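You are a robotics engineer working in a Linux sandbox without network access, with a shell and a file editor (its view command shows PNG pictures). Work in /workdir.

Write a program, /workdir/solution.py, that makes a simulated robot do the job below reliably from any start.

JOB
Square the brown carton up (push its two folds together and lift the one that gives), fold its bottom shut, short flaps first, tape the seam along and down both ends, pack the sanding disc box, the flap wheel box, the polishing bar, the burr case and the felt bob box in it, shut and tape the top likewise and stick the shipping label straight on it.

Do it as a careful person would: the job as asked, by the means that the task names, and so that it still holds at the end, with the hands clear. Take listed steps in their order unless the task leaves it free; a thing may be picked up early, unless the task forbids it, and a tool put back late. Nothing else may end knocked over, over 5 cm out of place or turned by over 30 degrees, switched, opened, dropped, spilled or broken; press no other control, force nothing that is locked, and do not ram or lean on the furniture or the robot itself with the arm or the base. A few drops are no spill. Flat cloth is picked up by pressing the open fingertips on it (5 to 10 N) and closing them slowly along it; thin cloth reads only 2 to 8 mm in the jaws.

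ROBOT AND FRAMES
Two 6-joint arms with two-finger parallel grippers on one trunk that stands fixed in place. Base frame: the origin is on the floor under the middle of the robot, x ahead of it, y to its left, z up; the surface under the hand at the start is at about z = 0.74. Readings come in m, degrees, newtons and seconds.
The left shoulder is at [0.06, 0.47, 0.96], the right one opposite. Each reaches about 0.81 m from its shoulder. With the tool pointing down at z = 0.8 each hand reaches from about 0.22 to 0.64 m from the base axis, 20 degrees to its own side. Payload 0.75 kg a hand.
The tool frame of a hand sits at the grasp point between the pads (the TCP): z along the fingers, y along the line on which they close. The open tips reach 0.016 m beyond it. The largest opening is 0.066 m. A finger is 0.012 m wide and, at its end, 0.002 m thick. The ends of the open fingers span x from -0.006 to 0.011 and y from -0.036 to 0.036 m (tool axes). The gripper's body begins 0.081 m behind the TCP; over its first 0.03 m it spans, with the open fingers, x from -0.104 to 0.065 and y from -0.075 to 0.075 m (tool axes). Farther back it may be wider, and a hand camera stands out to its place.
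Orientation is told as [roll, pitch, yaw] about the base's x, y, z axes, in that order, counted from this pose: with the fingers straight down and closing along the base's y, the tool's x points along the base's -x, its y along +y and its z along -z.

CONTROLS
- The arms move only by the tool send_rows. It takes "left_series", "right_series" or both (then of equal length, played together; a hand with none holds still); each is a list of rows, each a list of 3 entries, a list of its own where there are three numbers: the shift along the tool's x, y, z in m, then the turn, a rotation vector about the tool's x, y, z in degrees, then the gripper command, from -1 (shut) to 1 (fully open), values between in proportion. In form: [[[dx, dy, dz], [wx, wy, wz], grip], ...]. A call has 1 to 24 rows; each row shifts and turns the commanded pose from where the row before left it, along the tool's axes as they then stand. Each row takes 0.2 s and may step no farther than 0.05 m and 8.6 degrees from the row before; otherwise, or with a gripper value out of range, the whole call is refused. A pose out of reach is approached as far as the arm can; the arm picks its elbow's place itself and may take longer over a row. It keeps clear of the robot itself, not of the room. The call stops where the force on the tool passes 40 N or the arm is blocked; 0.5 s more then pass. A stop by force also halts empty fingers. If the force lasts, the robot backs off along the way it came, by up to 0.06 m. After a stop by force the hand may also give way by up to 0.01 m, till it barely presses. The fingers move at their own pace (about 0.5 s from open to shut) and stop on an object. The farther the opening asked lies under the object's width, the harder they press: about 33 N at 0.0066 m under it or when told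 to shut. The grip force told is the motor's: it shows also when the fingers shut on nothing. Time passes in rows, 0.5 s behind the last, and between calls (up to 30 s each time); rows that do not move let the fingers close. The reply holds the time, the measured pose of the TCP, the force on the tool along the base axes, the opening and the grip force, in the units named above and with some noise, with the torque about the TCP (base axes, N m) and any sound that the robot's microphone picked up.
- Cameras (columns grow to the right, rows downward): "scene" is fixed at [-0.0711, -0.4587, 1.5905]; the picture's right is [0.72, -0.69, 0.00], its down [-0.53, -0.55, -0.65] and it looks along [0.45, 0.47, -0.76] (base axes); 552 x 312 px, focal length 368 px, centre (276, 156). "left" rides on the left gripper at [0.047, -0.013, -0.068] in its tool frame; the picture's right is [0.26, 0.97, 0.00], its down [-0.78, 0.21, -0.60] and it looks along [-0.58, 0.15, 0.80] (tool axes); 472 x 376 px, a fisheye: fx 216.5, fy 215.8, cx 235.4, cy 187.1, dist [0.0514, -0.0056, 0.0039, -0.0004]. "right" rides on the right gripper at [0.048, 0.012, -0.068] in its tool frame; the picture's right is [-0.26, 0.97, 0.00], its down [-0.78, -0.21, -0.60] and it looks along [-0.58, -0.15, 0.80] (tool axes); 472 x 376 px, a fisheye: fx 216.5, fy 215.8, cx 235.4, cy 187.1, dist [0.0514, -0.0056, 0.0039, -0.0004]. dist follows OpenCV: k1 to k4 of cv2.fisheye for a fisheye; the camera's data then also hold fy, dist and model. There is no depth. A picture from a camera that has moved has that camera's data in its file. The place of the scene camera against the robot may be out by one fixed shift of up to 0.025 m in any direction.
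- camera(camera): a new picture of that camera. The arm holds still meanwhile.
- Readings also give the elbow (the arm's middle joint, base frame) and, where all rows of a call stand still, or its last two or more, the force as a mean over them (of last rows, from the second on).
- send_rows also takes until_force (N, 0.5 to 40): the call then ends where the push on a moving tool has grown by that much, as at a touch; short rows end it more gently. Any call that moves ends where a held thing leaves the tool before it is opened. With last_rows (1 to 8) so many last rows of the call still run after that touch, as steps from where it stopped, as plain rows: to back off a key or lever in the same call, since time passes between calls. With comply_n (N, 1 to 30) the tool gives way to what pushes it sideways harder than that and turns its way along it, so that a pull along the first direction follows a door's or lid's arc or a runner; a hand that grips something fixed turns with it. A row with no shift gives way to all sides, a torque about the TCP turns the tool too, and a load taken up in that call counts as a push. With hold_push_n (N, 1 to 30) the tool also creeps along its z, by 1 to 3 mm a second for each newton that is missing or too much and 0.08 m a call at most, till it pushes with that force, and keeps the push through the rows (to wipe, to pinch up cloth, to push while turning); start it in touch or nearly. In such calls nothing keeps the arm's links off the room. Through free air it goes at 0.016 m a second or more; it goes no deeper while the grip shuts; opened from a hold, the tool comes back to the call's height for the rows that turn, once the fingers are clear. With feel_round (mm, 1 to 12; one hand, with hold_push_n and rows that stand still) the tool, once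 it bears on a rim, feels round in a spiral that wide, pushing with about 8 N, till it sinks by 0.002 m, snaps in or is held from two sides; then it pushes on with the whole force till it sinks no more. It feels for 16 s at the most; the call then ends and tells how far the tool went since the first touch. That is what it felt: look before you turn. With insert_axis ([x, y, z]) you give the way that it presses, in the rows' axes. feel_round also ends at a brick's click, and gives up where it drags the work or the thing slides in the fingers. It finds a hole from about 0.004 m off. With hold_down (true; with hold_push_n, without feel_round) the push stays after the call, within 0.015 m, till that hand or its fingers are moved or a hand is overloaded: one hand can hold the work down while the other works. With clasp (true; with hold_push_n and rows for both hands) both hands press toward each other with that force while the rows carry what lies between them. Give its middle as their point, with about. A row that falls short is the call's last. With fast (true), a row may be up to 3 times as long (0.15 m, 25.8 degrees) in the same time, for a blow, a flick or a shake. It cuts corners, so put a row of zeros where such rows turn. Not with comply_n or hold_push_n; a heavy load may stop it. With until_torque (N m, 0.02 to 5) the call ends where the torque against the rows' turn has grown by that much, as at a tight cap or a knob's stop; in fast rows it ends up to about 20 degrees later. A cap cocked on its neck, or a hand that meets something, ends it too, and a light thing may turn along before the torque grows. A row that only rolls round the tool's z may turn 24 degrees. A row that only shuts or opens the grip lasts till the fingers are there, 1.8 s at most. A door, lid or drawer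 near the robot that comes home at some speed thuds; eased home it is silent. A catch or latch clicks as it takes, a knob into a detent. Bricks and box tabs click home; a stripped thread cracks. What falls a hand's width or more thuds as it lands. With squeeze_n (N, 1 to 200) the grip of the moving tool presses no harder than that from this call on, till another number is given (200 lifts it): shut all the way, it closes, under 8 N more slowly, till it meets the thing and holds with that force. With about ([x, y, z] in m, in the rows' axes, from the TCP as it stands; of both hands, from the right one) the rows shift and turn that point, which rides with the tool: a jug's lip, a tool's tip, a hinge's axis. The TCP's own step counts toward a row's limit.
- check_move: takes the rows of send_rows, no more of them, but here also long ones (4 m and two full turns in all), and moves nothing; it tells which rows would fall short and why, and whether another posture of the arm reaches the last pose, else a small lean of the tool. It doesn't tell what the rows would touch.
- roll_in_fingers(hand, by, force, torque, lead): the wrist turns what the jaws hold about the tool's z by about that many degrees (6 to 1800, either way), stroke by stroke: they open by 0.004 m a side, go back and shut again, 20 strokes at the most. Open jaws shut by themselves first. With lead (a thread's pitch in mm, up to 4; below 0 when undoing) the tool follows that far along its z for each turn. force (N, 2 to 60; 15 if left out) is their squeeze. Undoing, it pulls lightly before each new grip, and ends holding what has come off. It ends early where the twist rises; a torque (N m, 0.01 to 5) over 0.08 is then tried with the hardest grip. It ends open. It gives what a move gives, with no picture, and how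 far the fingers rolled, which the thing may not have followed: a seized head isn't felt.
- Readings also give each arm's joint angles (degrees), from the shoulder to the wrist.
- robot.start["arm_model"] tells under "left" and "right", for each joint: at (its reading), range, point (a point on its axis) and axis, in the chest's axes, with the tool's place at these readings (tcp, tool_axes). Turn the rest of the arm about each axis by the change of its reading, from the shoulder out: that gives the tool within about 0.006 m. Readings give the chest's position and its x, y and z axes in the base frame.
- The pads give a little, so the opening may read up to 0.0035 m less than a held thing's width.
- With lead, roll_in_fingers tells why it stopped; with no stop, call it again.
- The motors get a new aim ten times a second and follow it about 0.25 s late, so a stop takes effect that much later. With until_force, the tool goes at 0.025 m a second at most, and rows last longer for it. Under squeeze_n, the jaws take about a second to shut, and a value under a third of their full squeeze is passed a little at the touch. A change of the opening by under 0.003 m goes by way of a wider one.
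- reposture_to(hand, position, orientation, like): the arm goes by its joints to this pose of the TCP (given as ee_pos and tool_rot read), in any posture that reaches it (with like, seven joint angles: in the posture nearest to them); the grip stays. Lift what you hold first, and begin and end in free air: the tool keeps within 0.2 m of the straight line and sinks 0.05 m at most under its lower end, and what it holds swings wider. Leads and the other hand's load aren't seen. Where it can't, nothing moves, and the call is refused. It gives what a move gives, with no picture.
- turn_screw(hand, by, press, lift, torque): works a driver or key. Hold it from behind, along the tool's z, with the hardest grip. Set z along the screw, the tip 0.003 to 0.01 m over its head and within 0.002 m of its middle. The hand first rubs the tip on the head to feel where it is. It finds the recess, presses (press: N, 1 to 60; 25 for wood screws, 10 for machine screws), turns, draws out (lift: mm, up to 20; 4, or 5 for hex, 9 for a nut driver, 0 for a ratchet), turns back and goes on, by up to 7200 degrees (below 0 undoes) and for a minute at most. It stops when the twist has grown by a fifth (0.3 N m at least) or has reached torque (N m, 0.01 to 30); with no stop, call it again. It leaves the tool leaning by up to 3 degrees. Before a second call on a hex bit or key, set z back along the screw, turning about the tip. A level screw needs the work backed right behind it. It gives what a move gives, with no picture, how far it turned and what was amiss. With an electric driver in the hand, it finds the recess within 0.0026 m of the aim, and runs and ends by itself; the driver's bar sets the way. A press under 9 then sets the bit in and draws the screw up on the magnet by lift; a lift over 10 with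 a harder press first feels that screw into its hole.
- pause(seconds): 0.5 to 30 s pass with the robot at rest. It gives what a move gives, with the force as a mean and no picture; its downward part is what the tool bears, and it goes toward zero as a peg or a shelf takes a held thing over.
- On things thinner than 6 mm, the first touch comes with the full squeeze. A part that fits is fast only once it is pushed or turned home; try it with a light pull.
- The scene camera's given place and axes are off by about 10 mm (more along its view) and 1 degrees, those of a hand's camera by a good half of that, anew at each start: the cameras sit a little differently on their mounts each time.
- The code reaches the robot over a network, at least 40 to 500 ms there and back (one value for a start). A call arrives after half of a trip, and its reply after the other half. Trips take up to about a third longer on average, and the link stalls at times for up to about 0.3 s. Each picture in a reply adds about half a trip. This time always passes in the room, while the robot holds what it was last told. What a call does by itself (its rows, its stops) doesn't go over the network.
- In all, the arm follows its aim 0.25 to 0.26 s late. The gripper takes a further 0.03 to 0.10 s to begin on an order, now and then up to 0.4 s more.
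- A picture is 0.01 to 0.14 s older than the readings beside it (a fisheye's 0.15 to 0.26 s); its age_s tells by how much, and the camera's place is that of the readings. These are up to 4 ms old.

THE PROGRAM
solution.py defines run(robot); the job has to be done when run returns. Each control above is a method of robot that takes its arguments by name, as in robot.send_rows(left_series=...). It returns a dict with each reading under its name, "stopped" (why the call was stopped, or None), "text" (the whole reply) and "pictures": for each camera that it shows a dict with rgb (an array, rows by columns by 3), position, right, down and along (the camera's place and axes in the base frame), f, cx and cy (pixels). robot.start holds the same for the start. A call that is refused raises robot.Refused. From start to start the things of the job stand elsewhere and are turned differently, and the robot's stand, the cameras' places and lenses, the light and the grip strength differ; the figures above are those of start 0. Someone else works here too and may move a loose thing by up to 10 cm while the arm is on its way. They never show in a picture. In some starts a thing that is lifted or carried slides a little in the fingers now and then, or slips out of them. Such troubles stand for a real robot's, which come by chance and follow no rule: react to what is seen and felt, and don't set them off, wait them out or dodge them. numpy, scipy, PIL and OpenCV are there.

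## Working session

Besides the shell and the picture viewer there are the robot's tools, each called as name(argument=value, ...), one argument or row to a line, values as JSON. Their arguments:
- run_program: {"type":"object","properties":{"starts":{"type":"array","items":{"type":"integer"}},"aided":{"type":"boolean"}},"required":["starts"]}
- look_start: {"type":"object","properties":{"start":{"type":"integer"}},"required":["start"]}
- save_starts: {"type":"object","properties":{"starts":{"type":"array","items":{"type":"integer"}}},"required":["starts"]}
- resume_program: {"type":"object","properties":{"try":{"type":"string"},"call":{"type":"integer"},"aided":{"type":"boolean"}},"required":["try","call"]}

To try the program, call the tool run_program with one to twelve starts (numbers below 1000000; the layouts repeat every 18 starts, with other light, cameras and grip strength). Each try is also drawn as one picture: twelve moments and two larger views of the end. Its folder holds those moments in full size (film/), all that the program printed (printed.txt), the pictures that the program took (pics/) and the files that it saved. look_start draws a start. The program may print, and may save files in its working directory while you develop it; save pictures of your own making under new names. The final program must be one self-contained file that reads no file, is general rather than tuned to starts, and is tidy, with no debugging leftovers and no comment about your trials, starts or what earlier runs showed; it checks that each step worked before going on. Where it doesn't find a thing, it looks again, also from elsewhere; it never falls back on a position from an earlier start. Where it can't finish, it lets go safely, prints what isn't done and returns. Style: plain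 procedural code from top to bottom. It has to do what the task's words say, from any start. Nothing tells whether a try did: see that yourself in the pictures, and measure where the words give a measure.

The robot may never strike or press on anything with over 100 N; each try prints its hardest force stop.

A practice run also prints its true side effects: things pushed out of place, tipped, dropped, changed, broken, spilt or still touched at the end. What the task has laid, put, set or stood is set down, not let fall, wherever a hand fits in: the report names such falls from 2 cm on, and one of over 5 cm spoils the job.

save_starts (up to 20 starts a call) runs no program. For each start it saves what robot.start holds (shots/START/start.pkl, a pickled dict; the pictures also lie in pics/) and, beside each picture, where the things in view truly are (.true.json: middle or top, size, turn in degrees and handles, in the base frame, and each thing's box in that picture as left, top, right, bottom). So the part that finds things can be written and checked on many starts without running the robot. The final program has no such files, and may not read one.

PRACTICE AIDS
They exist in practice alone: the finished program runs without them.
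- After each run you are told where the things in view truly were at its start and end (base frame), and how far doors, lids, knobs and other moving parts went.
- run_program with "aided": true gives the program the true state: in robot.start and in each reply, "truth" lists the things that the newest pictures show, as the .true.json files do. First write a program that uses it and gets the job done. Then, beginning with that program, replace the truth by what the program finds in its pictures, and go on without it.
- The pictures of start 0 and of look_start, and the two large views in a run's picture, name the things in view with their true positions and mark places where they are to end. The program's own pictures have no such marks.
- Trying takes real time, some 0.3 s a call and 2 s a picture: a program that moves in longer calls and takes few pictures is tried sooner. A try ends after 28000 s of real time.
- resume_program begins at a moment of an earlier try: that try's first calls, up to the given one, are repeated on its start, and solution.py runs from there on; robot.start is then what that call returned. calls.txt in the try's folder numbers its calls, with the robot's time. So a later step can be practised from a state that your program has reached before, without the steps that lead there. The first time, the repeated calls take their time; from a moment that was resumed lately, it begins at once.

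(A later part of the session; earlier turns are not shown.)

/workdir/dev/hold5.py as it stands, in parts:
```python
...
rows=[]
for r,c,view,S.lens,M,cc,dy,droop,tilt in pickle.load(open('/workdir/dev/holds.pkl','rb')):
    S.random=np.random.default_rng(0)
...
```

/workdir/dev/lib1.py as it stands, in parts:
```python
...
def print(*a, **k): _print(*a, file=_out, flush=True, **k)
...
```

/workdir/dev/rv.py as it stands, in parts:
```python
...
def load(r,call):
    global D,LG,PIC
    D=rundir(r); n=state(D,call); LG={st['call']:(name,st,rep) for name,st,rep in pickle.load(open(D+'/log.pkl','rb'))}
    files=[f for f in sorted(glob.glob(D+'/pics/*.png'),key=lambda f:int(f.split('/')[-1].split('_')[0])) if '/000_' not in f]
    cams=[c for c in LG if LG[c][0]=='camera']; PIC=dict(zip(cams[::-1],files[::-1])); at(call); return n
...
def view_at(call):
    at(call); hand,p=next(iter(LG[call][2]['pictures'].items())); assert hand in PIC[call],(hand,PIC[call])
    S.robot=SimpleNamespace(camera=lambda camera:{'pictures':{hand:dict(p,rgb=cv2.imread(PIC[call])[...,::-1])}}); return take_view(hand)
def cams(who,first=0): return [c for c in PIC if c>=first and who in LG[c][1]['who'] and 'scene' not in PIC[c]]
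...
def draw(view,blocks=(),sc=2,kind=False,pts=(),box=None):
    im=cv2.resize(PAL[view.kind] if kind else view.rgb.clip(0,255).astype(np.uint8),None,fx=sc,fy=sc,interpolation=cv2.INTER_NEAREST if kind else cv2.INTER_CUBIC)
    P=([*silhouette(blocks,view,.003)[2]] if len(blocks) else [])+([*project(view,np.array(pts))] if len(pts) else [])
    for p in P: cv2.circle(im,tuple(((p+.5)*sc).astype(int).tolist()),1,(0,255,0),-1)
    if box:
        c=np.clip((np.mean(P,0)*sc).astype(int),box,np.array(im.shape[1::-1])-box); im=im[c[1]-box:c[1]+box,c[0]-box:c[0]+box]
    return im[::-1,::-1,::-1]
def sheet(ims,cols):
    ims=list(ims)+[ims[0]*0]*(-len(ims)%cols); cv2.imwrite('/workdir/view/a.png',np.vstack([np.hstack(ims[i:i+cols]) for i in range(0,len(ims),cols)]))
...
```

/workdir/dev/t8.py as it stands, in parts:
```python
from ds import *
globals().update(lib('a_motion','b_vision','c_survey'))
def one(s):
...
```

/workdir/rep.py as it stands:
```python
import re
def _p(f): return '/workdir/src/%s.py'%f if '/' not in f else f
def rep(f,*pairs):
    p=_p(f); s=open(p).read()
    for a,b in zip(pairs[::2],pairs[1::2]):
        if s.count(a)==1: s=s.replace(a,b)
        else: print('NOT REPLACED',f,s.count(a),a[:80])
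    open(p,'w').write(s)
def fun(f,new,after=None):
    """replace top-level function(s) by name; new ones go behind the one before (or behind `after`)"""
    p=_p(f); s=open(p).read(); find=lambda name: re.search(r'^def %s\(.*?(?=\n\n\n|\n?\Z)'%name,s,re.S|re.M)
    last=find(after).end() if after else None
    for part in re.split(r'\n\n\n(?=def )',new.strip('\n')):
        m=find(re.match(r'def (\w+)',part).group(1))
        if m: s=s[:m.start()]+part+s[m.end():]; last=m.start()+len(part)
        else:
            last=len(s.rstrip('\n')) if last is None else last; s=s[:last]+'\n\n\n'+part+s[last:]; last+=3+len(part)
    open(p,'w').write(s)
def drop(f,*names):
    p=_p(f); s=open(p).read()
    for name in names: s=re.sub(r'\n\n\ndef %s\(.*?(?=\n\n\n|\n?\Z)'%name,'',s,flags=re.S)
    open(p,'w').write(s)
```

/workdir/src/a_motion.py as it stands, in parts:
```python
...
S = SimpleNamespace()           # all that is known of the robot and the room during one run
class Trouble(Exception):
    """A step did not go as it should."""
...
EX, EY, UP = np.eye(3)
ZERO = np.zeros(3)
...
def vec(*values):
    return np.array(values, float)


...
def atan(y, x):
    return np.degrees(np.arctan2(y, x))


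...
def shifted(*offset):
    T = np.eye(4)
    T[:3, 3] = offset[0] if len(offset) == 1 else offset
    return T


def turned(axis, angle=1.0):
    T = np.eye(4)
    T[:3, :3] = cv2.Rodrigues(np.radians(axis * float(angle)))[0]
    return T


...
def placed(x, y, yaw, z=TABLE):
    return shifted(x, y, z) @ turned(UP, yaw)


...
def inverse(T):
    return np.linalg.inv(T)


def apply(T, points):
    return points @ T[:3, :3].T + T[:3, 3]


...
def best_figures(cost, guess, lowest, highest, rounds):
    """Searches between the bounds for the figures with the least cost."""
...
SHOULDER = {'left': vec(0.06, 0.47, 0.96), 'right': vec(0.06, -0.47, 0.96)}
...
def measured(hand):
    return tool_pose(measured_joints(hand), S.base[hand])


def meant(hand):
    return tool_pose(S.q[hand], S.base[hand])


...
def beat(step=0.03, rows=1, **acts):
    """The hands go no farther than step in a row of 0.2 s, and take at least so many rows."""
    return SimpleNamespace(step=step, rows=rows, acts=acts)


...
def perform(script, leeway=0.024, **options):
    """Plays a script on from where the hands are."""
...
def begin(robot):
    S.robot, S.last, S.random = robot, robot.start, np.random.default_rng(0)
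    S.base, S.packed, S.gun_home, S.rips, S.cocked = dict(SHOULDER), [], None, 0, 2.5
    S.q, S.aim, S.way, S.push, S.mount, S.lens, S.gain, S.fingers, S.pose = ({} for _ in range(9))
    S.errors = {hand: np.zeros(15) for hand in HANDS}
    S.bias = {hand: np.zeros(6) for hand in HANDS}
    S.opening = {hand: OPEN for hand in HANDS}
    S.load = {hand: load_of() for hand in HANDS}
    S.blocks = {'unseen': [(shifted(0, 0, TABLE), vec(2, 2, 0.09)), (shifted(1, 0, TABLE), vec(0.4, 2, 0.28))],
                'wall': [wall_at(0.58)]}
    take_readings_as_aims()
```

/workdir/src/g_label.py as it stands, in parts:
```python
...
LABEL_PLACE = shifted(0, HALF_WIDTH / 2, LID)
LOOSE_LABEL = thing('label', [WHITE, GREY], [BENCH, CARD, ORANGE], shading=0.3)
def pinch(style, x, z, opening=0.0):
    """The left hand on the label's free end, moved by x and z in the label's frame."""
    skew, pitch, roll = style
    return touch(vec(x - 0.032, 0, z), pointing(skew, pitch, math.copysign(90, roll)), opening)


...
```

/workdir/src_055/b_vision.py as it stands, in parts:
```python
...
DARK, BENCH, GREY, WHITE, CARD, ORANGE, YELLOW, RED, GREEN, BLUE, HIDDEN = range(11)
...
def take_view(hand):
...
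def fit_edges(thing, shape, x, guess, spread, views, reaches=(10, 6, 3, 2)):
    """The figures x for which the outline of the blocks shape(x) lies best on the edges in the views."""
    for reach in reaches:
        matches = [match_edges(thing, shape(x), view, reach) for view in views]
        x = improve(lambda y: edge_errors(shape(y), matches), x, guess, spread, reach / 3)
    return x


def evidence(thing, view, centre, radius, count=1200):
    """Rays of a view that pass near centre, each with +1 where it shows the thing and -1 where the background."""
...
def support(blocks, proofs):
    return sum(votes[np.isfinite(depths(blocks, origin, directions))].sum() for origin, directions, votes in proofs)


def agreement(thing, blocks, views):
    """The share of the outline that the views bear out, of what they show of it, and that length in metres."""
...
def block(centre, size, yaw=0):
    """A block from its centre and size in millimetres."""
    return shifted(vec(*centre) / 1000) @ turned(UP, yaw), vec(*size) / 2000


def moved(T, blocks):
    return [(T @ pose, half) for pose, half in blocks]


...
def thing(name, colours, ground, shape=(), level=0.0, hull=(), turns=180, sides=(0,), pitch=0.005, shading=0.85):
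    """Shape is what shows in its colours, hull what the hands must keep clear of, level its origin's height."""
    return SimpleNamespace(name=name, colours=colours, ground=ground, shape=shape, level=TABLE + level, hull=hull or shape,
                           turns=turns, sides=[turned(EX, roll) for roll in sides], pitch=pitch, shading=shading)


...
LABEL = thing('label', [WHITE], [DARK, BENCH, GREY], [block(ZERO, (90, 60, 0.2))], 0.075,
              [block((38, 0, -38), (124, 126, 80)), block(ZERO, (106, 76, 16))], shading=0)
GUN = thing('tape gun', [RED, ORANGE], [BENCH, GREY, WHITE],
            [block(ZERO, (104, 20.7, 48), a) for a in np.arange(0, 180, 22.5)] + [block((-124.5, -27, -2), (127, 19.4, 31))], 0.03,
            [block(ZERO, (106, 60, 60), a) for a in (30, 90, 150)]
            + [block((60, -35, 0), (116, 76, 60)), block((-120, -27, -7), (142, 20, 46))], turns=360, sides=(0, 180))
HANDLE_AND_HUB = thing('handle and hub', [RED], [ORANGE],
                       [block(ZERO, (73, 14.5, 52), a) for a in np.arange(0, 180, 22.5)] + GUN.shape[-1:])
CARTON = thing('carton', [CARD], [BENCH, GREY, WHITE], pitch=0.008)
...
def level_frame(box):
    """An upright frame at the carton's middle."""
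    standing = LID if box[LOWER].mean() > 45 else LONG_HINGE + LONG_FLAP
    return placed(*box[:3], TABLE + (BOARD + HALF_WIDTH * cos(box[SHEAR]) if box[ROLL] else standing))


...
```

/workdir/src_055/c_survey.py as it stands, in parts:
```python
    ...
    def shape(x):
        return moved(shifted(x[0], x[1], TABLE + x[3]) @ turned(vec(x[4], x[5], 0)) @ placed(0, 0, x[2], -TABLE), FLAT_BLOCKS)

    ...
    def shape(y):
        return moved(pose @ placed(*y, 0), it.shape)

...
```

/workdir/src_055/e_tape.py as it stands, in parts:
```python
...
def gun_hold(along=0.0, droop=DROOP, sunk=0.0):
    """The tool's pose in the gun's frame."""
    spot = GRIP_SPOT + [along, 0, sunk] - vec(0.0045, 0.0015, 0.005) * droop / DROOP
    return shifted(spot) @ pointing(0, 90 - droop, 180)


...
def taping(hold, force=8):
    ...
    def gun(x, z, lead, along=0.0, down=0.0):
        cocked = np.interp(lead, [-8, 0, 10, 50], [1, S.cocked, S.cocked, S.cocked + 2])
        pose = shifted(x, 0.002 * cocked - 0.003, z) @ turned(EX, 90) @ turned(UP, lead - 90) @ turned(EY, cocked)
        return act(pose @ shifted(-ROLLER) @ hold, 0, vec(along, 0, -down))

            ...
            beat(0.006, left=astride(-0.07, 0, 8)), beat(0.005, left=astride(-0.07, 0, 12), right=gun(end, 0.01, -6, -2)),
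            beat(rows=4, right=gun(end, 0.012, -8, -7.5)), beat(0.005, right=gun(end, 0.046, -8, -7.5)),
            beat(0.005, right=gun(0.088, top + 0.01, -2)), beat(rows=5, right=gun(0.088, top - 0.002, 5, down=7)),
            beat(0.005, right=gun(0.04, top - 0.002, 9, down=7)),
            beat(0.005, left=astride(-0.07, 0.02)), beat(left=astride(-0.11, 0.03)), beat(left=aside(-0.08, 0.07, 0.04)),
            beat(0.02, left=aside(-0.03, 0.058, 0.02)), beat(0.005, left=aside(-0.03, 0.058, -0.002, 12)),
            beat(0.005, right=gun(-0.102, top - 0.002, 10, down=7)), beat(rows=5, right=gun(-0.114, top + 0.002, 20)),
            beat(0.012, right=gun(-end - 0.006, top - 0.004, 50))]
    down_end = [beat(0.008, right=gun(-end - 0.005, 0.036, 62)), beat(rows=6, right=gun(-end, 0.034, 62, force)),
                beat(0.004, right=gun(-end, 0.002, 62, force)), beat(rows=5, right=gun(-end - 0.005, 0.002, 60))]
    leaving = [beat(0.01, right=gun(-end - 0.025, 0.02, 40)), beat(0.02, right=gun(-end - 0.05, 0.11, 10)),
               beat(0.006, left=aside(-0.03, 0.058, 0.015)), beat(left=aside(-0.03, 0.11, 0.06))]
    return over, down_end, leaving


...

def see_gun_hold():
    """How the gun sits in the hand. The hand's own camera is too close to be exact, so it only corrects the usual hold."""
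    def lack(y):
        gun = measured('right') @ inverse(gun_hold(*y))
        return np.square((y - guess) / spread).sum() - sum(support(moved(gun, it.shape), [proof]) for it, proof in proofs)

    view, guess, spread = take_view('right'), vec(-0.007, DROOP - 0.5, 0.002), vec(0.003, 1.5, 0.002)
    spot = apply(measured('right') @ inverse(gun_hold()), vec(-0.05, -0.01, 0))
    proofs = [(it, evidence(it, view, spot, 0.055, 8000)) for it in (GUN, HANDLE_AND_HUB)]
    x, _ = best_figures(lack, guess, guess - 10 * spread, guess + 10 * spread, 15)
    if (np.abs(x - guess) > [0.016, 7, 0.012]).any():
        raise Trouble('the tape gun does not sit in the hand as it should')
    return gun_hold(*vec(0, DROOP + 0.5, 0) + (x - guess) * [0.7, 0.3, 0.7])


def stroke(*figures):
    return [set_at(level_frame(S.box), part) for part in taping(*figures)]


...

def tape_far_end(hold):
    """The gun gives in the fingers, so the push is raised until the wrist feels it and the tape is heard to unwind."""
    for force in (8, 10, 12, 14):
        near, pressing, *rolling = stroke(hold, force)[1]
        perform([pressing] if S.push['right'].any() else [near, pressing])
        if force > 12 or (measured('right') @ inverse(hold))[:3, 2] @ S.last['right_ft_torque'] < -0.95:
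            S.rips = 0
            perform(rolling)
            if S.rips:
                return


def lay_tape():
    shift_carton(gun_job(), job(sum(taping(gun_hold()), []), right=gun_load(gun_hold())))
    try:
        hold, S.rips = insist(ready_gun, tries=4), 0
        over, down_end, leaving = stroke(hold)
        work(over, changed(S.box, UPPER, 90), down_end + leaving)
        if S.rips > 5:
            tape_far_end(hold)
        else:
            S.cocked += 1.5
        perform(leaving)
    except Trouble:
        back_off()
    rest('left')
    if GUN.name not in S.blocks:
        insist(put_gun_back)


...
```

```bash
cd /workdir && python dev/top2.py 55_2 55_33 55_30 55_14 | cut -c1-230; python dev/end2.py 55_2 55_33 | cut -c1-120
```

```text
55_14:180 g30 |124,2,34 t-1 p+6 M0.9R |77,0,62 t-3 p+0 M0.0R |45,-1,63 t-3 p+1 M0.0R |-22,-1,62 t-2 p+0 M0.2R |-119,-4,55 t-1 p+0 M-0.4R |-130,-4,57 t-1 p+1 M-0.4 |-126,-10,23 t-1 p-4 M-1.0RR
55_14:409 g30 |126,0,32 t-1 p+7 M0.9R |79,-3,60 t-2 p+0 M0.0R |48,-3,60 t-2 p+1 M0.1R |-21,-2,60 t-2 p+1 M0.1R |-115,-2,55 t-1 p+1 M-0.4R |-128,-1,57 t-1 p+1 M-0.4 |-125,-12,21 t-1 p-5 M-1.0R |-127,-15,14 t-1 p-8 M-1.2 |-127,-20,1
55_2:393 g24 |126,9,35 t-3 p+7 M0.9R |78,4,62 t-4 p+0 M0.1R |46,4,63 t-4 p+0 M0.2R |-24,4,62 t-4 p+1 M0.1R |-106,4,63 t-2 p+1 M0.0R |-128,3,54 t-2 p-0 M-0.4 |-125,-3,13 t-3 p-7 M-1.0RR
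55_2:841 g23 |128,8,32 t-2 p+8 M0.8R |78,0,60 t-3 p+1 M0.0R |45,0,60 t-2 p+0 M0.1R |-22,-1,60 t-2 p+1 M0.2R |-119,-2,53 t0 p+0 M-0.4R |-130,0,50 t-1 p-1 M-0.5 |-126,-1,10 t-1 p-7 M-1.1RR
55_30:186 g32 |124,0,38 t-2 p+7 M1.0R |78,-6,62 t-2 p+1 M0.0R |41,-6,63 t-2 p+0 M0.1R |-28,-8,62 t-1 p+0 M0.1R |-120,-9,56 t0 p+1 M-0.4R |-127,-14,25 t0 p-3 M-1.1R |-125,-18,23 t0 p-3 M-1.1 |-126,-21,17 t-1 p-7 M-1.2 |-127,-24,15 
55_30:429 g32 |126,3,35 t-2 p+7 M0.9R |80,-4,60 t-1 p+1 M0.0R |45,-6,60 t0 p+1 M0.1R |-24,-10,60 t0 p+1 M0.0R |-120,-6,53 t0 p+1 M-0.4R |-125,-11,28 t-1 p-2 M-1.0R |-126,-30,15 t-1 p-6 M-1.0 |-129,-42,13 t-1 p-9 M-1.1 |-130,-53,11
55_33:180 g32 |126,15,30 t-5 p+6 M1.0 |79,14,63 t-7 p-0 M0.0 |45,15,63 t-7 p+0 M0.2 |-25,11,63 t-6 p-0 M0.2R |-120,19,57 t-7 p+0 M-0.4R |-130,20,53 t-5 p-1 M-0.5
55_33:214 g32 |125,3,36 t-1 p+6 M0.9R |79,2,62 t-4 p+0 M0.0R |46,0,63 t-4 p-0 M0.1R |-26,0,63 t-4 p-0 M0.0R |-118,1,57 t-3 p-0 M-0.4R |-129,1,56 t-2 p-0 M-0.4 |-127,-10,17 t-2 p-7 M-1.0RR
55_33:478 g32 |124,1,30 t-1 p+5 M1.0R |83,1,60 t-5 p+0 M-0.0R |47,1,61 t-4 p+0 M0.1R |-21,2,61 t-4 p-0 M0.1R |-117,7,55 t-4 p-0 M-0.5R |-126,7,58 t-3 p-0 M-0.5 |-126,-5,12 t-3 p-7 M-1.2RR
== 55_2
399 roller [-129    4   55] lead 49 walltilt 2.3 skew -2.0 tcp y -2 rot [0 0 0] w 21.8 g 24 
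400 roller [-126    0   13] lead 56 walltilt -0.7 skew -3.0 tcp y 1 rot [ 3 -2 -7] w 23.8 g 24 rip
401 roller [-138   -2  -22] lead 53 walltilt -2.1 skew -4.0 tcp y -1 rot [ 5 -2 -8] w 24.2 g 24 rip
847 roller [-130    0   51] lead 49 walltilt 2.0 skew -1.0 tcp y 1 rot [ 0 -1 -1] w 21.8 g 24 
848 roller [-127   -1   11] lead 56 walltilt 1.5 skew -1.0 tcp y 2 rot [ 1 -1 -7] w 23.4 g 24 rip
849 roller [-137  -10  -32] lead 52 walltilt -4.2 skew -4.0 tcp y -1 rot [ 7 -4 -8] w 24.2 g 24 rip, snap, rip
== 55_33
186 roller [-131   22   54] lead 50 walltilt 7.5 skew -5.0 tcp y -6 rot [ 0  7 -1] w 21.7 g 32 
220 roller [-130    1   56] lead 49 walltilt 3.4 skew -2.0 tcp y -5 rot [ 0 -2  0] w 21.7 g 33 
221 roller [-127   -8   17] lead 57 walltilt -0.8 skew -2.0 tcp y -3 rot [ 3 -5 -7] w 22.9 g 33 rip
222 roller [-137   -8  -19] lead 54 walltilt -1.0 skew -2.0 tcp y -2 rot [ 3 -5 -6] w 22.9 g 33 rip
484 roller [-127    7   58] lead 50 walltilt 5.3 skew -3.0 tcp y -3 rot [-1  1  0] w 21.7 g 34 
485 roller [-127   -2   13] lead 56 walltilt 1.0 skew -3.0 tcp y -1 rot [ 3 -2 -7] w 23.2 g 34 rip
486 roller [-137   -5  -26] lead 53 walltilt 0.2 skew -3.0 tcp y -3 rot [ 4 -3 -8] w 23.6 g 33 rip, snap, rip
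```

```bash
cd /workdir && cat > /tmp/e.py <<'E'
import sys; sys.path.insert(0,'/workdir'); sys.path.insert(0,'/workdir/dev')
from rep import *
rep('b_vision', """HANDLE_AND_HUB = thing('handle and hub', [RED], [ORANGE],
                       [block(ZERO, (73, 14.5, 52), a) for a in np.arange(0, 180, 22.5)] + GUN.shape[-1:])""",
"""HANDLE_AND_HUB = thing('handle and hub', [RED], [ORANGE, CARD],
                       [block((0, 0, 26), (73, 14.5, 1), a) for a in np.arange(0, 180, 22.5)] + GUN.shape[-1:])""")
fun('e_tape','''def see_gun_hold():
    """How the gun sits in the hand: it may have slid along its handle, and tilted about the handle's end."""
    def slip(x):
        return shifted(x[0] - 0.19, x[1], 0) @ turned(EY, x[2]) @ shifted(0.19, 0, 0)

    def lack(x):
        return 3 * np.square(x / spread).sum() - sum(support(moved(gun @ slip(x), it.shape), [proof]) for it, proof in proofs)

    view, gun, spread = take_view('right'), measured('right') @ inverse(gun_hold()), vec(0.004, 0.002, 1.5)
    proofs = [(it, evidence(it, view, apply(gun, vec(0, 0.025, 0.026)), 0.045, 3000)) for it in (GUN, HANDLE_AND_HUB)]
    along, _, tilt = best_figures(lack, ZERO, -spread * [7, 3, 5], spread * [9, 3, 10], 20)[0] - [0.004, 0, 0.9]
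    if abs(along) > 0.018 or not -4 < tilt < 7:
        raise Trouble('the tape gun does not sit in the hand as it should')
    return inverse(slip([0.7 * along, 0, tilt])) @ gun_hold()
''')
fun('e_tape','''def tape_far_end(hold):
    """The gun gives in the fingers, so the push is raised until the wrist feels it."""
    for force in (8, 9.5, 11, 12.5):
        near, pressing, *rolling = stroke(hold, force)[1]
        perform([pressing] if S.push['right'].any() else [near, pressing])
        if (measured('right') @ inverse(hold))[:3, 2] @ S.last['right_ft_torque'] < -0.88:
            break
    perform(rolling)
''')
rep('e_tape', """        cocked = np.interp(lead, [-8, 0, 10, 50], [1, S.cocked, S.cocked, S.cocked + 2])
        pose = shifted(x, 0.002 * cocked - 0.003, z)""", """        cocked = np.interp(lead, [-8, 0, 10, 50], [3, 5, 5, 7.5])
        pose = shifted(x, 0.002 * cocked, z)""",
"gun(-end - 0.005, 0.036, 62)), beat(rows=6, right=gun(-end, 0.034, 62, force))", "gun(-end - 0.005, 0.039, 62)), beat(rows=6, right=gun(-end, 0.04, 62, force))",
"gun(-end, 0.002, 62, force)), beat(rows=5, right=gun(-end - 0.005, 0.002, 60))", "gun(-end, 0.006, 62, force)), beat(rows=5, right=gun(-end - 0.005, 0.006, 60))",
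"""        else:
            S.cocked += 1.5
""", "")
rep('a_motion', "S.base, S.packed, S.gun_home, S.rips, S.cocked = dict(SHOULDER), [], None, 0, 2.5", "S.base, S.packed, S.gun_home, S.rips = dict(SHOULDER), [], None, 0")
E
python /tmp/e.py; cat src/c_survey.py
```

```text
# ---------------------------------------------------------------- calibration

ERROR_SPREAD = np.r_[1.5, 0.5, 0.5, 3, 3, 3, [0.005] * 3, [0.007] * 3, [0.5] * 3]    # joints, stand, camera mount


def spot_flat_carton(views):
    proofs = [evidence(CARTON, view, vec(0.42, 0.03, TABLE), 0.4) for view in views]
    x, cost = best_figures(lambda y: -support(flat_slab(y), proofs), vec(0.4, 0.03, -90),
                           vec(0.22, -0.2, -150), vec(0.62, 0.25, -30), 30)
    if cost > -100:
        raise Trouble('the flat carton is not in sight')
    return x


def varied_postures(hand, target, count):
    """Postures, as unlike each other as can be, in which the hand's camera sees the target."""
    Q = S.random.uniform(LOWEST + 8, HIGHEST - 5, (150000, 6))
    Q[:, 0] = (50 + Q[:, 0] * 0.3) * SIDE[hand]
    T = tool_pose(Q, S.base[hand])
    lens = T[:, :3, 3] + T[:, :3, :3] @ S.mount[hand][:3, 3]
    d = np.einsum('nij,ni->nj', T[:, :3, :3], target - lens)
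    ahead, aside = atan(-d[:, 0], d[:, 2]), atan(d[:, 1], norm(d[:, ::2])) + 5 * SIDE[hand]
    Q = Q[(np.abs(norm(d) - 0.32) < 0.1) & (ahead > 0) & (ahead < 45) & (np.abs(aside) < np.where(ahead > 30, 10, 25))
          & (lens[:, 2] > TABLE + 0.55 * norm(d)) & (np.abs(Q[:, 4]) > 15)]
    Q = Q[gaps(*body(hand, Q, OPEN, load_of()), blocks_but()).min(1) > 0.035]
    chosen = [S.q[hand]]
    for _ in range(count):
        chosen.append(Q[np.min([norm((Q - q) * [2, 2, 1, 1, 1, 0.6]) for q in chosen], axis=0).argmax()])
    for k in range(1, count):
        chosen[k:] = sorted(chosen[k:], key=lambda q: np.abs(q - chosen[k - 1]).max())
    return chosen[1:]


def outline_in(view, flat):
    """The flat carton's outline in a view whose own pose is only roughly known."""
    def shape(x):
        return moved(shifted(x[0], x[1], TABLE + x[3]) @ turned(vec(x[4], x[5], 0)) @ placed(0, 0, x[2], -TABLE), FLAT_BLOCKS)

    proofs = [evidence(CARTON, view, vec(flat[0], flat[1], TABLE), 0.3)]
    x, _ = best_figures(lambda y: -support(flat_slab(y), proofs), flat, flat - [0.06, 0.06, 14], flat + [0.06, 0.06, 14], 12)
    x = np.r_[x, ZERO]
    blocks = shape(fit_edges(CARTON, shape, x, x, vec(0.03, 0.03, 6, 0.02, 4, 4), [view], (16, 10, 6, 3, 2, 2)))
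    return match_edges(CARTON, blocks, view, 2) if agreement(CARTON, blocks, [view])[0] > 0.8 else None


def fit_arm_errors(views, flat):
    """Finds the arms' errors for which all views put the flat carton in one place."""
    matches = [match for match in (outline_in(view, flat) for view in views) if match]

    def errors(x):
        for view in views:
            view.pose = eye(view.hand, view.q, x[4:19] if view.hand == 'left' else x[19:])
        return edge_errors(flat_carton(x), matches) + x[3]

    x = guess = np.r_[flat, np.zeros(31)]
    for tolerance in (8, 2, 0.6, 0.6):
        x = improve(errors, x, guess, np.r_[0.05, 0.05, 10, 0.3, ERROR_SPREAD, ERROR_SPREAD], tolerance)
    if (np.abs(errors(x)) < 1.5).mean() < 0.88 or len(matches) < 0.7 * len(views):
        raise Trouble('the views of the flat carton do not agree')
    for hand, found in zip(HANDS, (x[4:19], x[19:])):
        S.q[hand] = S.q[hand] + (found - S.errors[hand])[:6]
        S.errors[hand], S.base[hand] = found, SHOULDER[hand] + found[6:9]
    return x[:3]


def calibrate():
    """Looks at the flat carton in many postures, to learn how the joints misread and how the cameras sit."""
    views = []
    for y in (0.2, 0.45):
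        go_open({hand: shifted(0.34, -y * SIDE[hand], 1.0) @ pointing(0, 90) for hand in HANDS})
        views += [take_view(hand) for hand in HANDS]
    flat = spot_flat_carton(views[:2])
    for hand in HANDS:
        rest(OTHER[hand])
        for q in varied_postures(hand, vec(flat[0], flat[1], TABLE), 11):
            travel({hand: q})
            views.append(take_view(hand))
    believe(changed(FLAT, slice(3), fit_arm_errors(views, flat)))
    return views


# ---------------------------------------------------------------- finding things

def viewpoint(target, azimuth, elevation, distance):
    """The tool pose in which the hand's camera sees the target from there, just clear of the fingers."""
    return shifted(target) @ pointing(azimuth, elevation) @ shifted(0, 0, -distance) @ turned(EY, 14) @ shifted(-0.047, 0, 0.068)


def look(target, hands, elevation, distance, turn=0):
    """Views of the target from about the side of each hand's shoulder, turned round it by that much."""
    goals = {hand: meant(hand) for hand in HANDS if hand not in hands}
    for hand in hands:
        tried = []
        for a, e, d in grid([-30, -15, 0, 15, 30], [-15, 0, 15], [0, 0.06]):
            goals[hand] = viewpoint(target, bearing(hand, target) + turn + a, elevation + e, distance + d)
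            traces = trace([beat(**{name: act(T, OPEN) for name, T in goals.items()})])
            tried.append((strain(traces, blocks_but(), loads=S.load) + 0.02 * norm([a / 20, e / 15, d / 0.06]), goals[hand]))
        goals[hand] = min(tried, key=lambda t: t[0])[1]
    go_open({hand: goals[hand] for hand in hands})
    return [take_view(hand) for hand in hands]


def patches(it, view):
    """Places on the bench where the view shows the thing's colours at about its size."""
    mask = cv2.morphologyEx(np.isin(view.kind, it.colours).astype(np.uint8), cv2.MORPH_CLOSE, np.ones((3, 3)))
    _, _, stats, pixels = cv2.connectedComponentsWithStats(cv2.morphologyEx(mask, cv2.MORPH_OPEN, np.ones((5, 5))))
    places = on_level(view, pixels[1:], it.level)
    areas = stats[1:, 4] * (norm(places - view.pose[:3, 3]) / S.lens[view.hand]['f']) ** 2
    return places[(areas > 0.0008) & (areas < 0.02) & (np.abs(places[:, 0] - 0.5) < 0.33) & (np.abs(places[:, 1] - 0.03) < 0.66)]


def refine(it, pose, views):
    """The thing's pose near the given one, and a score that is 0 where the views do not bear it out."""
    def shape(y):
        return moved(pose @ placed(*y, 0), it.shape)

    x = fit_edges(it, shape, ZERO, ZERO, vec(0.006, 0.006, 5), views, (7, 4, 3, 2))
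    share, length = agreement(it, shape(x), views)
    return pose @ placed(*x, 0), length * share ** 6 if share > 0.75 and length > 0.08 else 0


def locate(it, views):
    """The pose in which the thing's shape fits the views, or None."""
    taken = blocks_but(it.name, 'carton', 'unseen', 'wall')
    seen = [(place, view) for view in views for place in patches(it, view) if gaps(place[None], 0, taken).min() > 0.005]
    fits = [(None, 0)]
    while seen and len(fits) <= 5 * len(it.sides):
        group = max(([(p, view) for p, view in seen if norm(p - place) < 0.04] for place, _ in seen), key=len)
        place = np.median([p for p, _ in group], axis=0)
        seen = [(p, view) for p, view in seen if norm(p - place) >= 0.04]
        near = sorted((view for _, view in group), key=lambda view: norm(view.pose[:3, 3] - place))[:5]
        proofs = [evidence(it, view, place, norm(corners_of(it.shape)).max() + 0.03) for view in near]
        guess, span = np.r_[place[:2], 0], vec(0.035, 0.035, it.turns / 2)
        for side in it.sides:
            x, _ = best_figures(lambda y: -support(moved(placed(*y, it.level) @ side, it.shape), proofs),
                                guess, guess - span, guess + span, 20)
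            fits.append(refine(it, placed(*x, it.level) @ side, near))
    return max(fits, key=lambda fit: fit[1])[0]


def note_place(it, pose):
    S.pose[it.name], S.blocks[it.name] = pose, moved(pose, it.hull)


def search_for(it):
    """Looks all over the bench."""
    for x, y, _ in grid([0.36, 0.56], [-0.42, 0.45, 0.2, -0.2], [0]):
        hand = 'left' if y > 0 else 'right'
        rest(OTHER[hand])
        pose = locate(it, look(vec(x, y, TABLE), [hand], 65, 0.32))
        if pose is not None:
            return note_place(it, pose)
    raise Trouble('the %s is not to be found' % it.name)


def review(views):
    """Notes loose things that the views show to have been moved, and tells whether there are any."""
    changes = 0
    for it in ITEMS + [GUN]:
        if it.name in S.blocks and it.name not in S.packed and not refine(it, S.pose[it.name], views)[1]:
            pose = locate(it, views)
            if pose is not None and 0.025 < norm((pose - S.pose[it.name])[:3, 3]) < 0.13:
                note_place(it, pose)
                changes += 1
    return changes > 0


def find(it, hand):
    """Takes a close look at a thing where it was last seen, and searches for it if it is gone."""
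    for turn in (0, 25, -25, 0, 25):
        place = S.pose[it.name][:3, 3]
        target = apply(S.pose[it.name], -0.04 * EX) if it is GUN else place
        pose = locate(it, look(target, [hand], 70, 0.3 if it is GUN else 0.22, turn))
        if pose is not None:
            note_place(it, pose)
            if norm(pose[:3, 3] - place) < 0.03:
                return pose
        elif turn > 0:
            search_for(it)
    raise Trouble('the %s is not to be made out' % it.name)


def hover_over(it, hand, plan):
    """Brings the hand over a thing and looks again, as it may have been moved. Returns plan() for where it lies now."""
    for _ in range(3):
        go_to_start(plan().reaching)
        pose, score = refine(it, S.pose[it.name], [take_view(hand)])
        if score:
            note_place(it, pose)
            return plan()
        find(it, hand)
    raise Trouble('the %s does not stay where it was seen' % it.name)


def map_bench(views):
    """Finds the bench's near edge, the wall at its left end and the foot of the leaflet that stands at the back."""
    def votes(xs, ys):
        kinds = np.array([sample(view.kind, project(view, grid(xs, ys, [TABLE]))) for view in views]).reshape(-1, len(xs), len(ys))
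        return (kinds == BENCH).sum(0), np.isin(kinds, [GREY, WHITE]).sum(0)

    ys = np.arange(0.57, 0.8, 0.005)
    bench, pale = votes(np.arange(0.33, 0.7, 0.02), ys)
    S.blocks['wall'] = [wall_at(ys[np.argmax((bench - 2 * pale).sum(0).cumsum())] - 0.003)]
    xs, ys = np.arange(0.12, 0.95, 0.005), np.arange(-0.35, 0.45, 0.02)
    bench, pale = votes(xs, ys)
    S.edge = xs[np.argmax((bench > pale + 1).mean(1) > 0.15)]
    covered = ndimage.binary_opening((pale > 8 * bench) & (xs > S.edge + 0.2)[:, None], np.ones((20, 10)))
    feet = vec(*[(xs[column.argmax()], y) for column, y in zip(covered.T, ys) if column.any()])
    if len(feet):
        slope = np.median(feet[6:, 0] - feet[:-6, 0]) / 0.12
        foot = placed(*np.median(feet, axis=0), -atan(slope, 1))
        S.blocks['leaflet'] = [(foot @ turned(EY, 26) @ shifted(0.05, 0, 0.15), vec(0.06, 0.23 + abs(np.ptp(feet[:, 1]) / 2 - 0.2), 0.16))]


def mask_fingers(hand, views):
    """What is dark in most of a camera's views is its own open fingers."""
    views = [view for view in views if view.hand == hand]
    S.fingers[hand] = ndimage.binary_dilation(np.mean([view.kind == DARK for view in views], axis=0) > 0.7, iterations=4)
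    for view in views:
        view.kind[S.fingers[hand]] = HIDDEN


def survey():
    """Calibrates both arms and finds everything on the bench."""
    for hand in HANDS:
        set_up_camera(hand)
        reposture(hand, S.q[hand])
    views = insist(calibrate)
    for hand in HANDS:
        mask_fingers(hand, views)
    map_bench(views)
    for it in [GUN, LABEL] + ITEMS:
        pose = locate(it, views)
        if pose is None:
            search_for(it)
        else:
            note_place(it, pose)
    del S.blocks['unseen']


def believe(*boxes):
    """The carton stands in one of these ways, most likely in the first."""
    S.boxes, S.box, S.blocks['carton'] = boxes, boxes[0], [carton_hull(box) for box in boxes]


def work(script, outcome, later=()):
    """Carries out a script that should leave the carton like outcome."""
    try:
        carry_out(script, later)
    finally:
        believe(outcome, S.box)


def fit_carton(guess, views, proofs):
    """The carton's figures near the guess that suit the views best, and how well they do."""
    def lack(box):
        return 0.05 * np.abs(box - guess)[SHEAR:].sum() - support(carton_blocks(box), proofs)

    x, taped = guess, guess[LOWER].mean() > 45
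    span = vec(0.11, 0.11, 30, 45 if guess[ROLL] and not taped else 12, *np.zeros(9))
    for share in (1, 0.2):
        x, _ = best_figures(lack, x, x - share * span, np.minimum(x + share * span, changed(x + 99, SHEAR, 88.5)), 12)
        for k in () if guess[ROLL] else (6, 7, 4, 5):
            x = min((changed(x, k, angle) for angle in [guess[k], *range(-60, 91, 6)]), key=lack)
    flaps = 0.1 if x[SHEAR] > 80 else 1
    spread = vec(0.01, 0.01, 4, 4 * flaps, *[6 * flaps] * 4, *[0 if taped else 2 * flaps] * 4, 0)
    x = fit_edges(CARTON, carton_blocks, x, x, spread, views, (8, 5, 3, 2))
    return x, -lack(x)


def see_carton():
    """Finds out how the carton stands now."""
    for turn, elevation, enough in ((0, 42, 0.85), (25, 55, 0.8), (-25, 55, 0.75), (10, 65, 0.7)):
        centre = level_frame(S.box)[:3, 3]
        views = S.views = look(centre, HANDS, elevation, 0.34, turn)
        review(views)
        proofs = [evidence(CARTON, view, centre, 0.3, 4000) for view in views]
        box, _ = max((fit_carton(guess, views, proofs) for guess in S.boxes), key=lambda fit: fit[1])
        share, length = agreement(CARTON, carton_blocks(box), views)
        if share > enough and length > 0.4:
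            return believe(box)
        if share > 0.5:
            believe(box, *S.boxes)
    raise Trouble('the carton is not to be made out')


# ---------------------------------------------------------------- trying again

def back_off():
    """Takes the hands off whatever they touch."""
    wait(1.5)
    for hand in HANDS:
        if has_lost_load(hand):
            let_go(hand, 0)
        room = gaps(*body(hand, S.q[hand][None], S.opening[hand], S.load[hand]), blocks_but() + [BENCH_TOP]).min()
        for rise, back in ((0.07, 0.03), (0.03, 0.04), (0.02, 0)) if room < 0.025 else ():
            T = shifted(0, 0, rise) @ meant(hand) @ shifted(0, 0, -back)
            try:
                perform([beat(0.006, **{hand: act(between(meant(hand), T, [0.2])[0], S.opening[hand])}),
                         beat(0.015, **{hand: act(T, S.opening[hand])})])
                break
            except Trouble:
                continue
        reposture(hand, S.q[hand])


def insist(action, *arguments, tries=3):
    for left in reversed(range(tries)):
        try:
            return action(*arguments)
        except Trouble:
            back_off()
            if not left:
                raise


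def work_until(done, action, *arguments, tries=3):
    """Works on the carton and looks at it, until it is as it should be."""
    for _ in range(tries):
        try:
            action(*arguments)
        except Trouble:
            back_off()
        see_carton()
        if done():
            return
    raise Trouble('the carton does not take the shape that it should')
```

```bash
cd /workdir && cat src/f_pack.py; sed -n '/STEP 12/,$p' runs/055_start16/out.txt | cut -c1-330
```

```text
# ---------------------------------------------------------------- packing

def grasp_of(it, crosswise, pitch, along):
    """A way to hold an item: its size as it lies in the fingers, and the tool's pose in its frame."""
    size = it.size[[1, 0, 2]] if crosswise else it.size
    pads = shifted(along, 0, size[2] / 2 - min(0.009, size[2] - 0.016))
    return SimpleNamespace(turn=90 * crosswise, size=size, pads=pads,
                           hold=pads @ pointing(0, 90 - pitch) @ shifted(-0.0025, 0, -0.007))


def picking(it, hand, grasp, turn, roll):
    """Comes down on an item. Under a rolled hand, the item tips to the fingers as they shut."""
    T = S.pose[it.name] @ turned(UP, grasp.turn + turn) @ grasp.pads @ turned(EX, roll) @ inverse(grasp.pads) @ grasp.hold
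    wide = min(OPEN, grasp.size[1] + 0.018)
    T = shifted(0, 0, max(0, TABLE + 0.002 - apply(T, grid([0.0025], [-wide / 2, wide / 2], [TIP]))[:, 2].min())) @ T
    back = unit(S.pose[it.name][:3, :3] @ turned(UP, grasp.turn + turn)[:3, :3] @ -grasp.hold[:3, 2] - T[:3, 2])
    return [beat(step, **{hand: act(shifted(back * way) @ T, opening)})
            for way, opening, step in ((0.08, OPEN, 0.03), (0.04, wide, 0.012), (0, wide, 0.008))]


def placing(slot, hand, grasp, turn, roll, tilt):
    """Sets an item down on its inner edge, with the hand leaning toward the carton's middle."""
    carton, edge = level_frame(S.box), grasp.size / 2 * [np.sign(tilt), -np.sign(slot[1]), -1]
    T = (carton @ shifted(slot + edge) @ turned(EX, np.sign(slot[1]) * roll) @ turned(EY, tilt) @ shifted(-edge)
         @ turned(UP, turn) @ grasp.hold)
    inward, loose = carton[:3, :3] @ (slot * [-0.1, -0.15, 0]), grasp.size[1] + 0.007
    ways = [(inward + 0.19 * UP, 0, 0), (inward + 0.055 * UP, 0, 0.018), (0.04 * UP, 0, 0.007), (ZERO, 0, 0.005),
            (inward + 0.03 * UP, loose, 0.005), (inward + 0.17 * UP, loose, 0.025)]
    return [beat(step, **{hand: act(shifted(way) @ T, opening)}) for way, opening, step in ways]


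def hand_for(it):
    return 'left' if S.pose[it.name][1, 3] > 0 else 'right'


def slot_of(it, mirror):
    """Where the item's middle goes in the carton: on the floor, unless another item has come to lie there."""
    foot = apply(level_frame(S.box), np.r_[it.slot * mirror, FLOOR + 0.011] + grid(*[np.linspace(-0.5, 0.5, 7)] * 2, [0]) * it.size)
    under = [2 * S.blocks[name][0][1][2] for name in S.packed if gaps(foot[None], 0, S.blocks[name]).min() < -0.009]
    return np.r_[it.slot * mirror, FLOOR + max(under, default=0) + it.size[2] / 2]


def packing_plan(it, slot):
    """The best grasp on an item, with scripts to pick it up and to set it in its slot."""
    hand, around = hand_for(it), blocks_but(it.name)
    walls = [(T @ shifted(0, 0.02, 0), half + [0, 0.02, 0]) for k, (T, half) in enumerate(carton_blocks(S.box)) if k % 3 < 2]
    within = walls + [b for name in S.packed for b in S.blocks[name]]
    plan = SimpleNamespace(cost=np.inf)
    for along, crosswise, pitch in itertools.product((0, -0.011, 0.011), range(1 + (it.size[0] < 0.058)), range(-32, 41, 8)):
        grasp = grasp_of(it, crosswise, pitch, along)
        cost, pick = easiest(partial(picking, it, hand, grasp), [(0, 180), (0, -9, 9, -18, 18)], [0, 0.1], around)
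        cost += 30 * abs(along) + 30 * grasp.size[1]
        if cost < plan.cost:
            more, place = easiest(partial(placing, slot, hand, grasp), [(0, 180), (15, 21), (0, -12, 12)], [0, 0.02, 0.06], within)
            if cost + more < plan.cost:
                plan = SimpleNamespace(cost=cost + more, grasp=grasp, reaching=pick, placing=place)
    return plan


def in_carton(it, hand, slot):
    """Looks into the carton, and notes the item as packed if it lies there."""
    carton = level_frame(S.box)
    view, = look(apply(carton, slot * [0.5, 0.5, 0]), [hand], 80, 0.27)
    others = [kind for kind in range(HIDDEN) if kind not in (*it.colours, DARK, WHITE)]
    origin, directions, votes = evidence(thing(it.name, it.colours, others), view, carton[:3, 3], 0.15, 8000)
    walls = [b for k, b in enumerate(carton_blocks(S.box)) if k % 3 < 2]
    free = depths(walls, origin, directions) > (TABLE + 0.045 - origin[2]) / directions[:, 2]
    proofs = [(origin, directions[free], votes[free])]
    x, lack = best_figures(lambda y: -support(moved(carton @ placed(*y, slot[2]), it.shape), proofs),
                           slot * [1, 1, 0], [-0.095, -0.06, -90], [0.095, 0.06, 90], 25)
    if lack > -25:
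        return False
    note_place(it, carton @ placed(*x, slot[2]))
    S.packed.append(it.name)
    return True


def pack_item(it, slot):
    hand = hand_for(it)
    rest(OTHER[hand])
    if it.name not in S.blocks:
        see_carton()
        if in_carton(it, hand, slot):
            return
        find(it, hand)
        return pack_item(it, slot)
    plan = hover_over(it, hand, lambda: packing_plan(it, slot))
    carry_out(plan.reaching)
    lifting = [beat(0.008, **{hand: act(shifted(0, 0, z) @ meant(hand))}) for z in (0, 0.02, 0.07)]
    grip(hand, it, plan.grasp.size[1], 20)
    take_up(hand, it, load_of(apply(inverse(plan.grasp.hold), CORNERS * plan.grasp.size / 2), 1))
    try:
        perform(lifting[1:])
        carry_out(plan.placing[:4])
    except Trouble:
        back_off()
        if S.load[hand].weight:
            carry_out(lifting[::-1])
            let_go(hand, OPEN)
            note_place(it, S.pose[it.name])
        raise
    let_go(hand, plan.grasp.size[1] + 0.007)
    perform(plan.placing[4:])
    if not in_carton(it, hand, slot):
        raise Trouble('the %s is not in the carton' % it.name)


def reaching_in():
    """Stands for the packing when a place for the carton is chosen: each hand upright over its middle."""
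    return [job([beat(**{hand: touch(vec(0, 0, z), pointing(90 + 90 * SIDE[hand], 90))}) for z in (-0.03, 0.15)]) for hand in HANDS]


def pack():
    mirror = min(CORNERS[::2, :2], key=lambda signs: sum(packing_plan(it, slot_of(it, signs)).cost for it in ITEMS))
    for it in ITEMS:
        insist(pack_item, it, slot_of(it, mirror), tries=5)
        see_carton()
    for it in ITEMS:
        del S.blocks[it.name]
511 t1596 STEP 12 sticking the label on
514 t1604    place label [0.389 0.334 0.815] -3
516 t1614    fetch_label l err[-1  0  1] F[-1  2  3] w26.0 |  
518 t1621    fetch_label l err[ 0  2 -4] F[ 1  1 -5] w0.0 | (429.0 -44.0 790) yaw -36.1 tilt 90 wall 90.0 b[89? 89 90? 90] t[89? 89 90 90] 
521 t1629    label [ 2. -1.] 12.8 {'name': 'shipping label', 'centre': [0.453, -0.016, 0.89], 'size': [0.06, 0.09, 0.0], 'yaw': -121.0, 'tilt': 37, 'foot_top_z': [0.859, 0.92], 'call': 521}
523 t1634    stick_label l err[-2 -1 -4] F[0 1 2] w0.0 |  
528 t1660    stick_label l err[-1  0  6] F[ 1 -3 -2] w9.9 r err[-1  2 -2] F[ 0  0 -3] w0.0 | (427.5 -46.0 790) yaw -35.3 tilt 90 wall 90.0 b[89? 89 90 90] t[89 89 90 90] 
531 t1669    label [-4. -2.] -9.7 {'name': 'shipping label', 'centre': [0.449, -0.014, 0.84], 'size': [0.06, 0.09, 0.0], 'yaw': -137.0, 'tilt': 0, 'foot_top_z': [0.84, 0.84], 'call': 531}
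533 t1672    label [-3. -3.] -9.6 {'name': 'shipping label', 'centre': [0.449, -0.014, 0.84], 'size': [0.06, 0.09, 0.0], 'yaw': -137.0, 'tilt': 0, 'foot_top_z': [0.84, 0.84], 'call': 533}
535 t1676    label [-5. -2.] -9.8 {'name': 'shipping label', 'centre': [0.449, -0.014, 0.84], 'size': [0.06, 0.09, 0.0], 'yaw': -137.0, 'tilt': 0, 'foot_top_z': [0.84, 0.84], 'call': 535}
535 t1676 TROUBLE the label is not seen to lie straight on the carton ['_run_module_as_main', '_run_code', '<module>', 'run', 'stick_label']
535 t1676 END FAILED in 12: the label is not seen to lie straight on the carton cpu 504
```

```bash
cd /workdir && for d in runs/05[2345]_start*; do grep -h "  label \[" $d/out.txt | head -2 | sed -E "s/\{.*'yaw': ([-0-9.]*), 'tilt': ([0-9]*).*top_z': (\[[^]]*\]).*/yaw \1 tilt \2/; s/t[0-9]+ +label//" | tr '\n' '|'; grep -h "stick_label" $d/out.txt | tail -1 | grep -o "yaw [-0-9.]*" | tr '\n' ' '; echo $d; done | grep tilt | sed 's/  */ /g; s/runs.//'
python dev/rv.py "load('55_16',520); c=cams('fetch_label')[-1]; print(c); v=view_at(c); a=draw(v,(),1); load('55_14',440); c=cams('fetch_label')[-1]; load('55_14',c); sheet([a,draw(view_at(c),(),1)],2)"
```

```text
473 [-2. -0.] -2.1 yaw -123.0 tilt 30|485 [-1. -5.] 2.2 yaw -122.0 tilt 0|yaw -33.2 053_start1
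478 [0. 2.] -0.3 yaw -123.0 tilt 30|490 [-3. -2.] 0.7 yaw -124.0 tilt 0|yaw -34.0 053_start10
504 [-4. 4.] -1.8 yaw -126.0 tilt 30|516 [-1. -6.] 1.1 yaw -124.0 tilt 0|yaw -34.8 053_start4
520 [-1. 1.] -0.3 yaw -123.0 tilt 30|532 [-2. -3.] 0.6 yaw -123.0 tilt 0|yaw -32.7 053_start6
638 [-2. 1.] -1.3 yaw -127.0 tilt 30|649 [-2. -4.] 1.3 yaw -125.0 tilt 0|yaw -35.6 053_start7
500 [-1. 4.] -0.7 yaw -122.0 tilt 29|511 [-2. -3.] 1.3 yaw -122.0 tilt 0|yaw -31.9 054_start12
600 [-2. -0.] -0.8 yaw -119.0 tilt 30|612 [-1. -3.] 1.2 yaw -118.0 tilt 0|yaw -28.6 054_start15
473 [-0. -0.] -1.1 yaw -125.0 tilt 30|484 [-2. -4.] 1.1 yaw -124.0 tilt 0|yaw -34.0 054_start17
604 [-2. 0.] -1.6 yaw -129.0 tilt 30|616 [-2. -5.] 1.5 yaw -127.0 tilt 0|yaw -37.7 054_start8
451 [-4. 1.] -3.4 yaw -126.0 tilt 30|463 [-1. -6.] 3.8 yaw -122.0 tilt 0|yaw -34.8 055_start11
454 [-1. -2.] 0.1 yaw -125.0 tilt 30|466 [-3. -5.] 0.4 yaw -125.0 tilt 0|yaw -34.8 055_start14
521 [ 2. -1.] 12.8 yaw -121.0 tilt 37|531 [-4. -2.] -9.7 yaw -137.0 tilt 0|055_start16
878 [-1. 2.] -2.9 yaw -124.0 tilt 30|890 [-2. -4.] 2.9 yaw -121.0 tilt 0|yaw -34.0 055_start2
465 [-3. 1.] -0.9 yaw -118.0 tilt 30|477 [-0. -2.] 1.1 yaw -117.0 tilt 0|yaw -28.1 055_start3
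474 [-1. 2.] -1.5 yaw -120.0 tilt 30|485 [-4. -4.] 1.9 yaw -118.0 tilt 0|yaw -29.4 055_start30
521 [-2. 1.] -0.4 yaw -120.0 tilt 30|533 [-1. -7.] 0.8 yaw -120.0 tilt 0|yaw -29.4 055_start33
514
```

View /workdir/view/a.png

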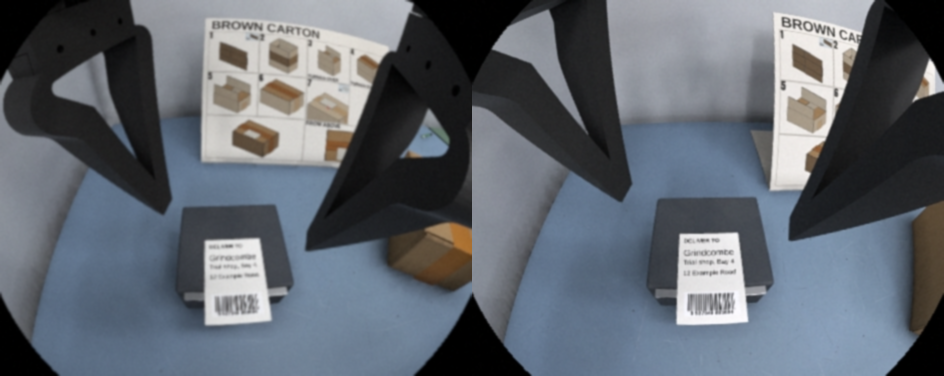

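```bash
cd /workdir && cat > dev/lab2.py <<'E'
def near(T, views, sag, give):
    def shape(x):
        return moved(T @ placed(*x[:3], x[4]) @ shifted(-0.032, 0, 0) @ turned(EY, x[3]) @ shifted(0.032, 0, 0), LABEL.shape)
    proofs = [evidence(LOOSE_LABEL, view, T[:3, 3], 0.09, 2500) for view in views]
    x, _ = best_figures(lambda y: -support(shape(y), proofs), np.zeros(5), [-0.03, -0.03, -40, sag,0], [0.03, 0.03, 40, sag,0], 20)
    x = fit_edges(LOOSE_LABEL, shape, x, x, vec(0.005, 0.005, 5, give,.003), views, (5, 3, 2))
    return x,agreement(LOOSE_LABEL, shape(x), views),shape(x)
ims=[]
for r in '55_16 55_11 55_2 55_14 55_3 55_30 55_33 54_8 53_1 53_4'.split():
    load(r,400); c=cams('fetch_label')[0]; load(r,c); v=view_at(c); M=measured('left')
    place = level_frame(S.box) @ LABEL_PLACE; P=inverse(place)@meant('left')
    style=(atan(P[1,2],P[0,2]),np.degrees(np.arcsin(-P[2,2])),1)
    if (pinch(style,0,0).pose[:3,0]@P[:3,0])<0: style=(*style[:2],-1)
    x,a,sh=near(M@inverse(pinch(style,0,0).pose),[v],style[1]+8,2)
    print(r,np.round(style),(x*[1000,1000,1,1,1000]).round(1),np.round(a,2))
    ims.append(draw(v,sh,2,box=120))
sheet(ims[:4],4)
E
python dev/rv.py dev/lab2.py
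```

```text
55_16 [28. 31.  1.] [ 3.6 -0.1 14.1 39.3 -0.4] [0.77 0.22]
55_11 [-0. 22.  1.] [-1.4  0.6 -0.8 28.6  1.5] [0.98 0.26]
55_2 [-0. 22.  1.] [ 0.3  1.2 -1.  28.4  1.5] [0.94 0.24]
55_14 [ 3. 22.  1.] [-0.6 -2.7  0.7 28.8  0.9] [0.94 0.25]
55_3 [ 0. 22. -1.] [-2.8  0.9 -0.5 28.9  0.9] [0.94 0.24]
55_30 [ 0. 22. -1.] [-1.   1.7 -1.1 28.5  1.3] [0.96 0.25]
55_33 [-0. 22. -1.] [-1.2  0.2  0.2 29.1  1.1] [0.94 0.25]Traceback (most recent call last):
  File "/workdir/dev/rv.py", line 29, in <module>
    for a in _A: exec(open(a).read() if a.endswith('.py') else a)
                 ~~~~^^^^^^^^^^^^^^^^^^^^^^^^^^^^^^^^^^^^^^^^^^^^
  File "<string>", line 10, in <module>
IndexError: list index out of range
```

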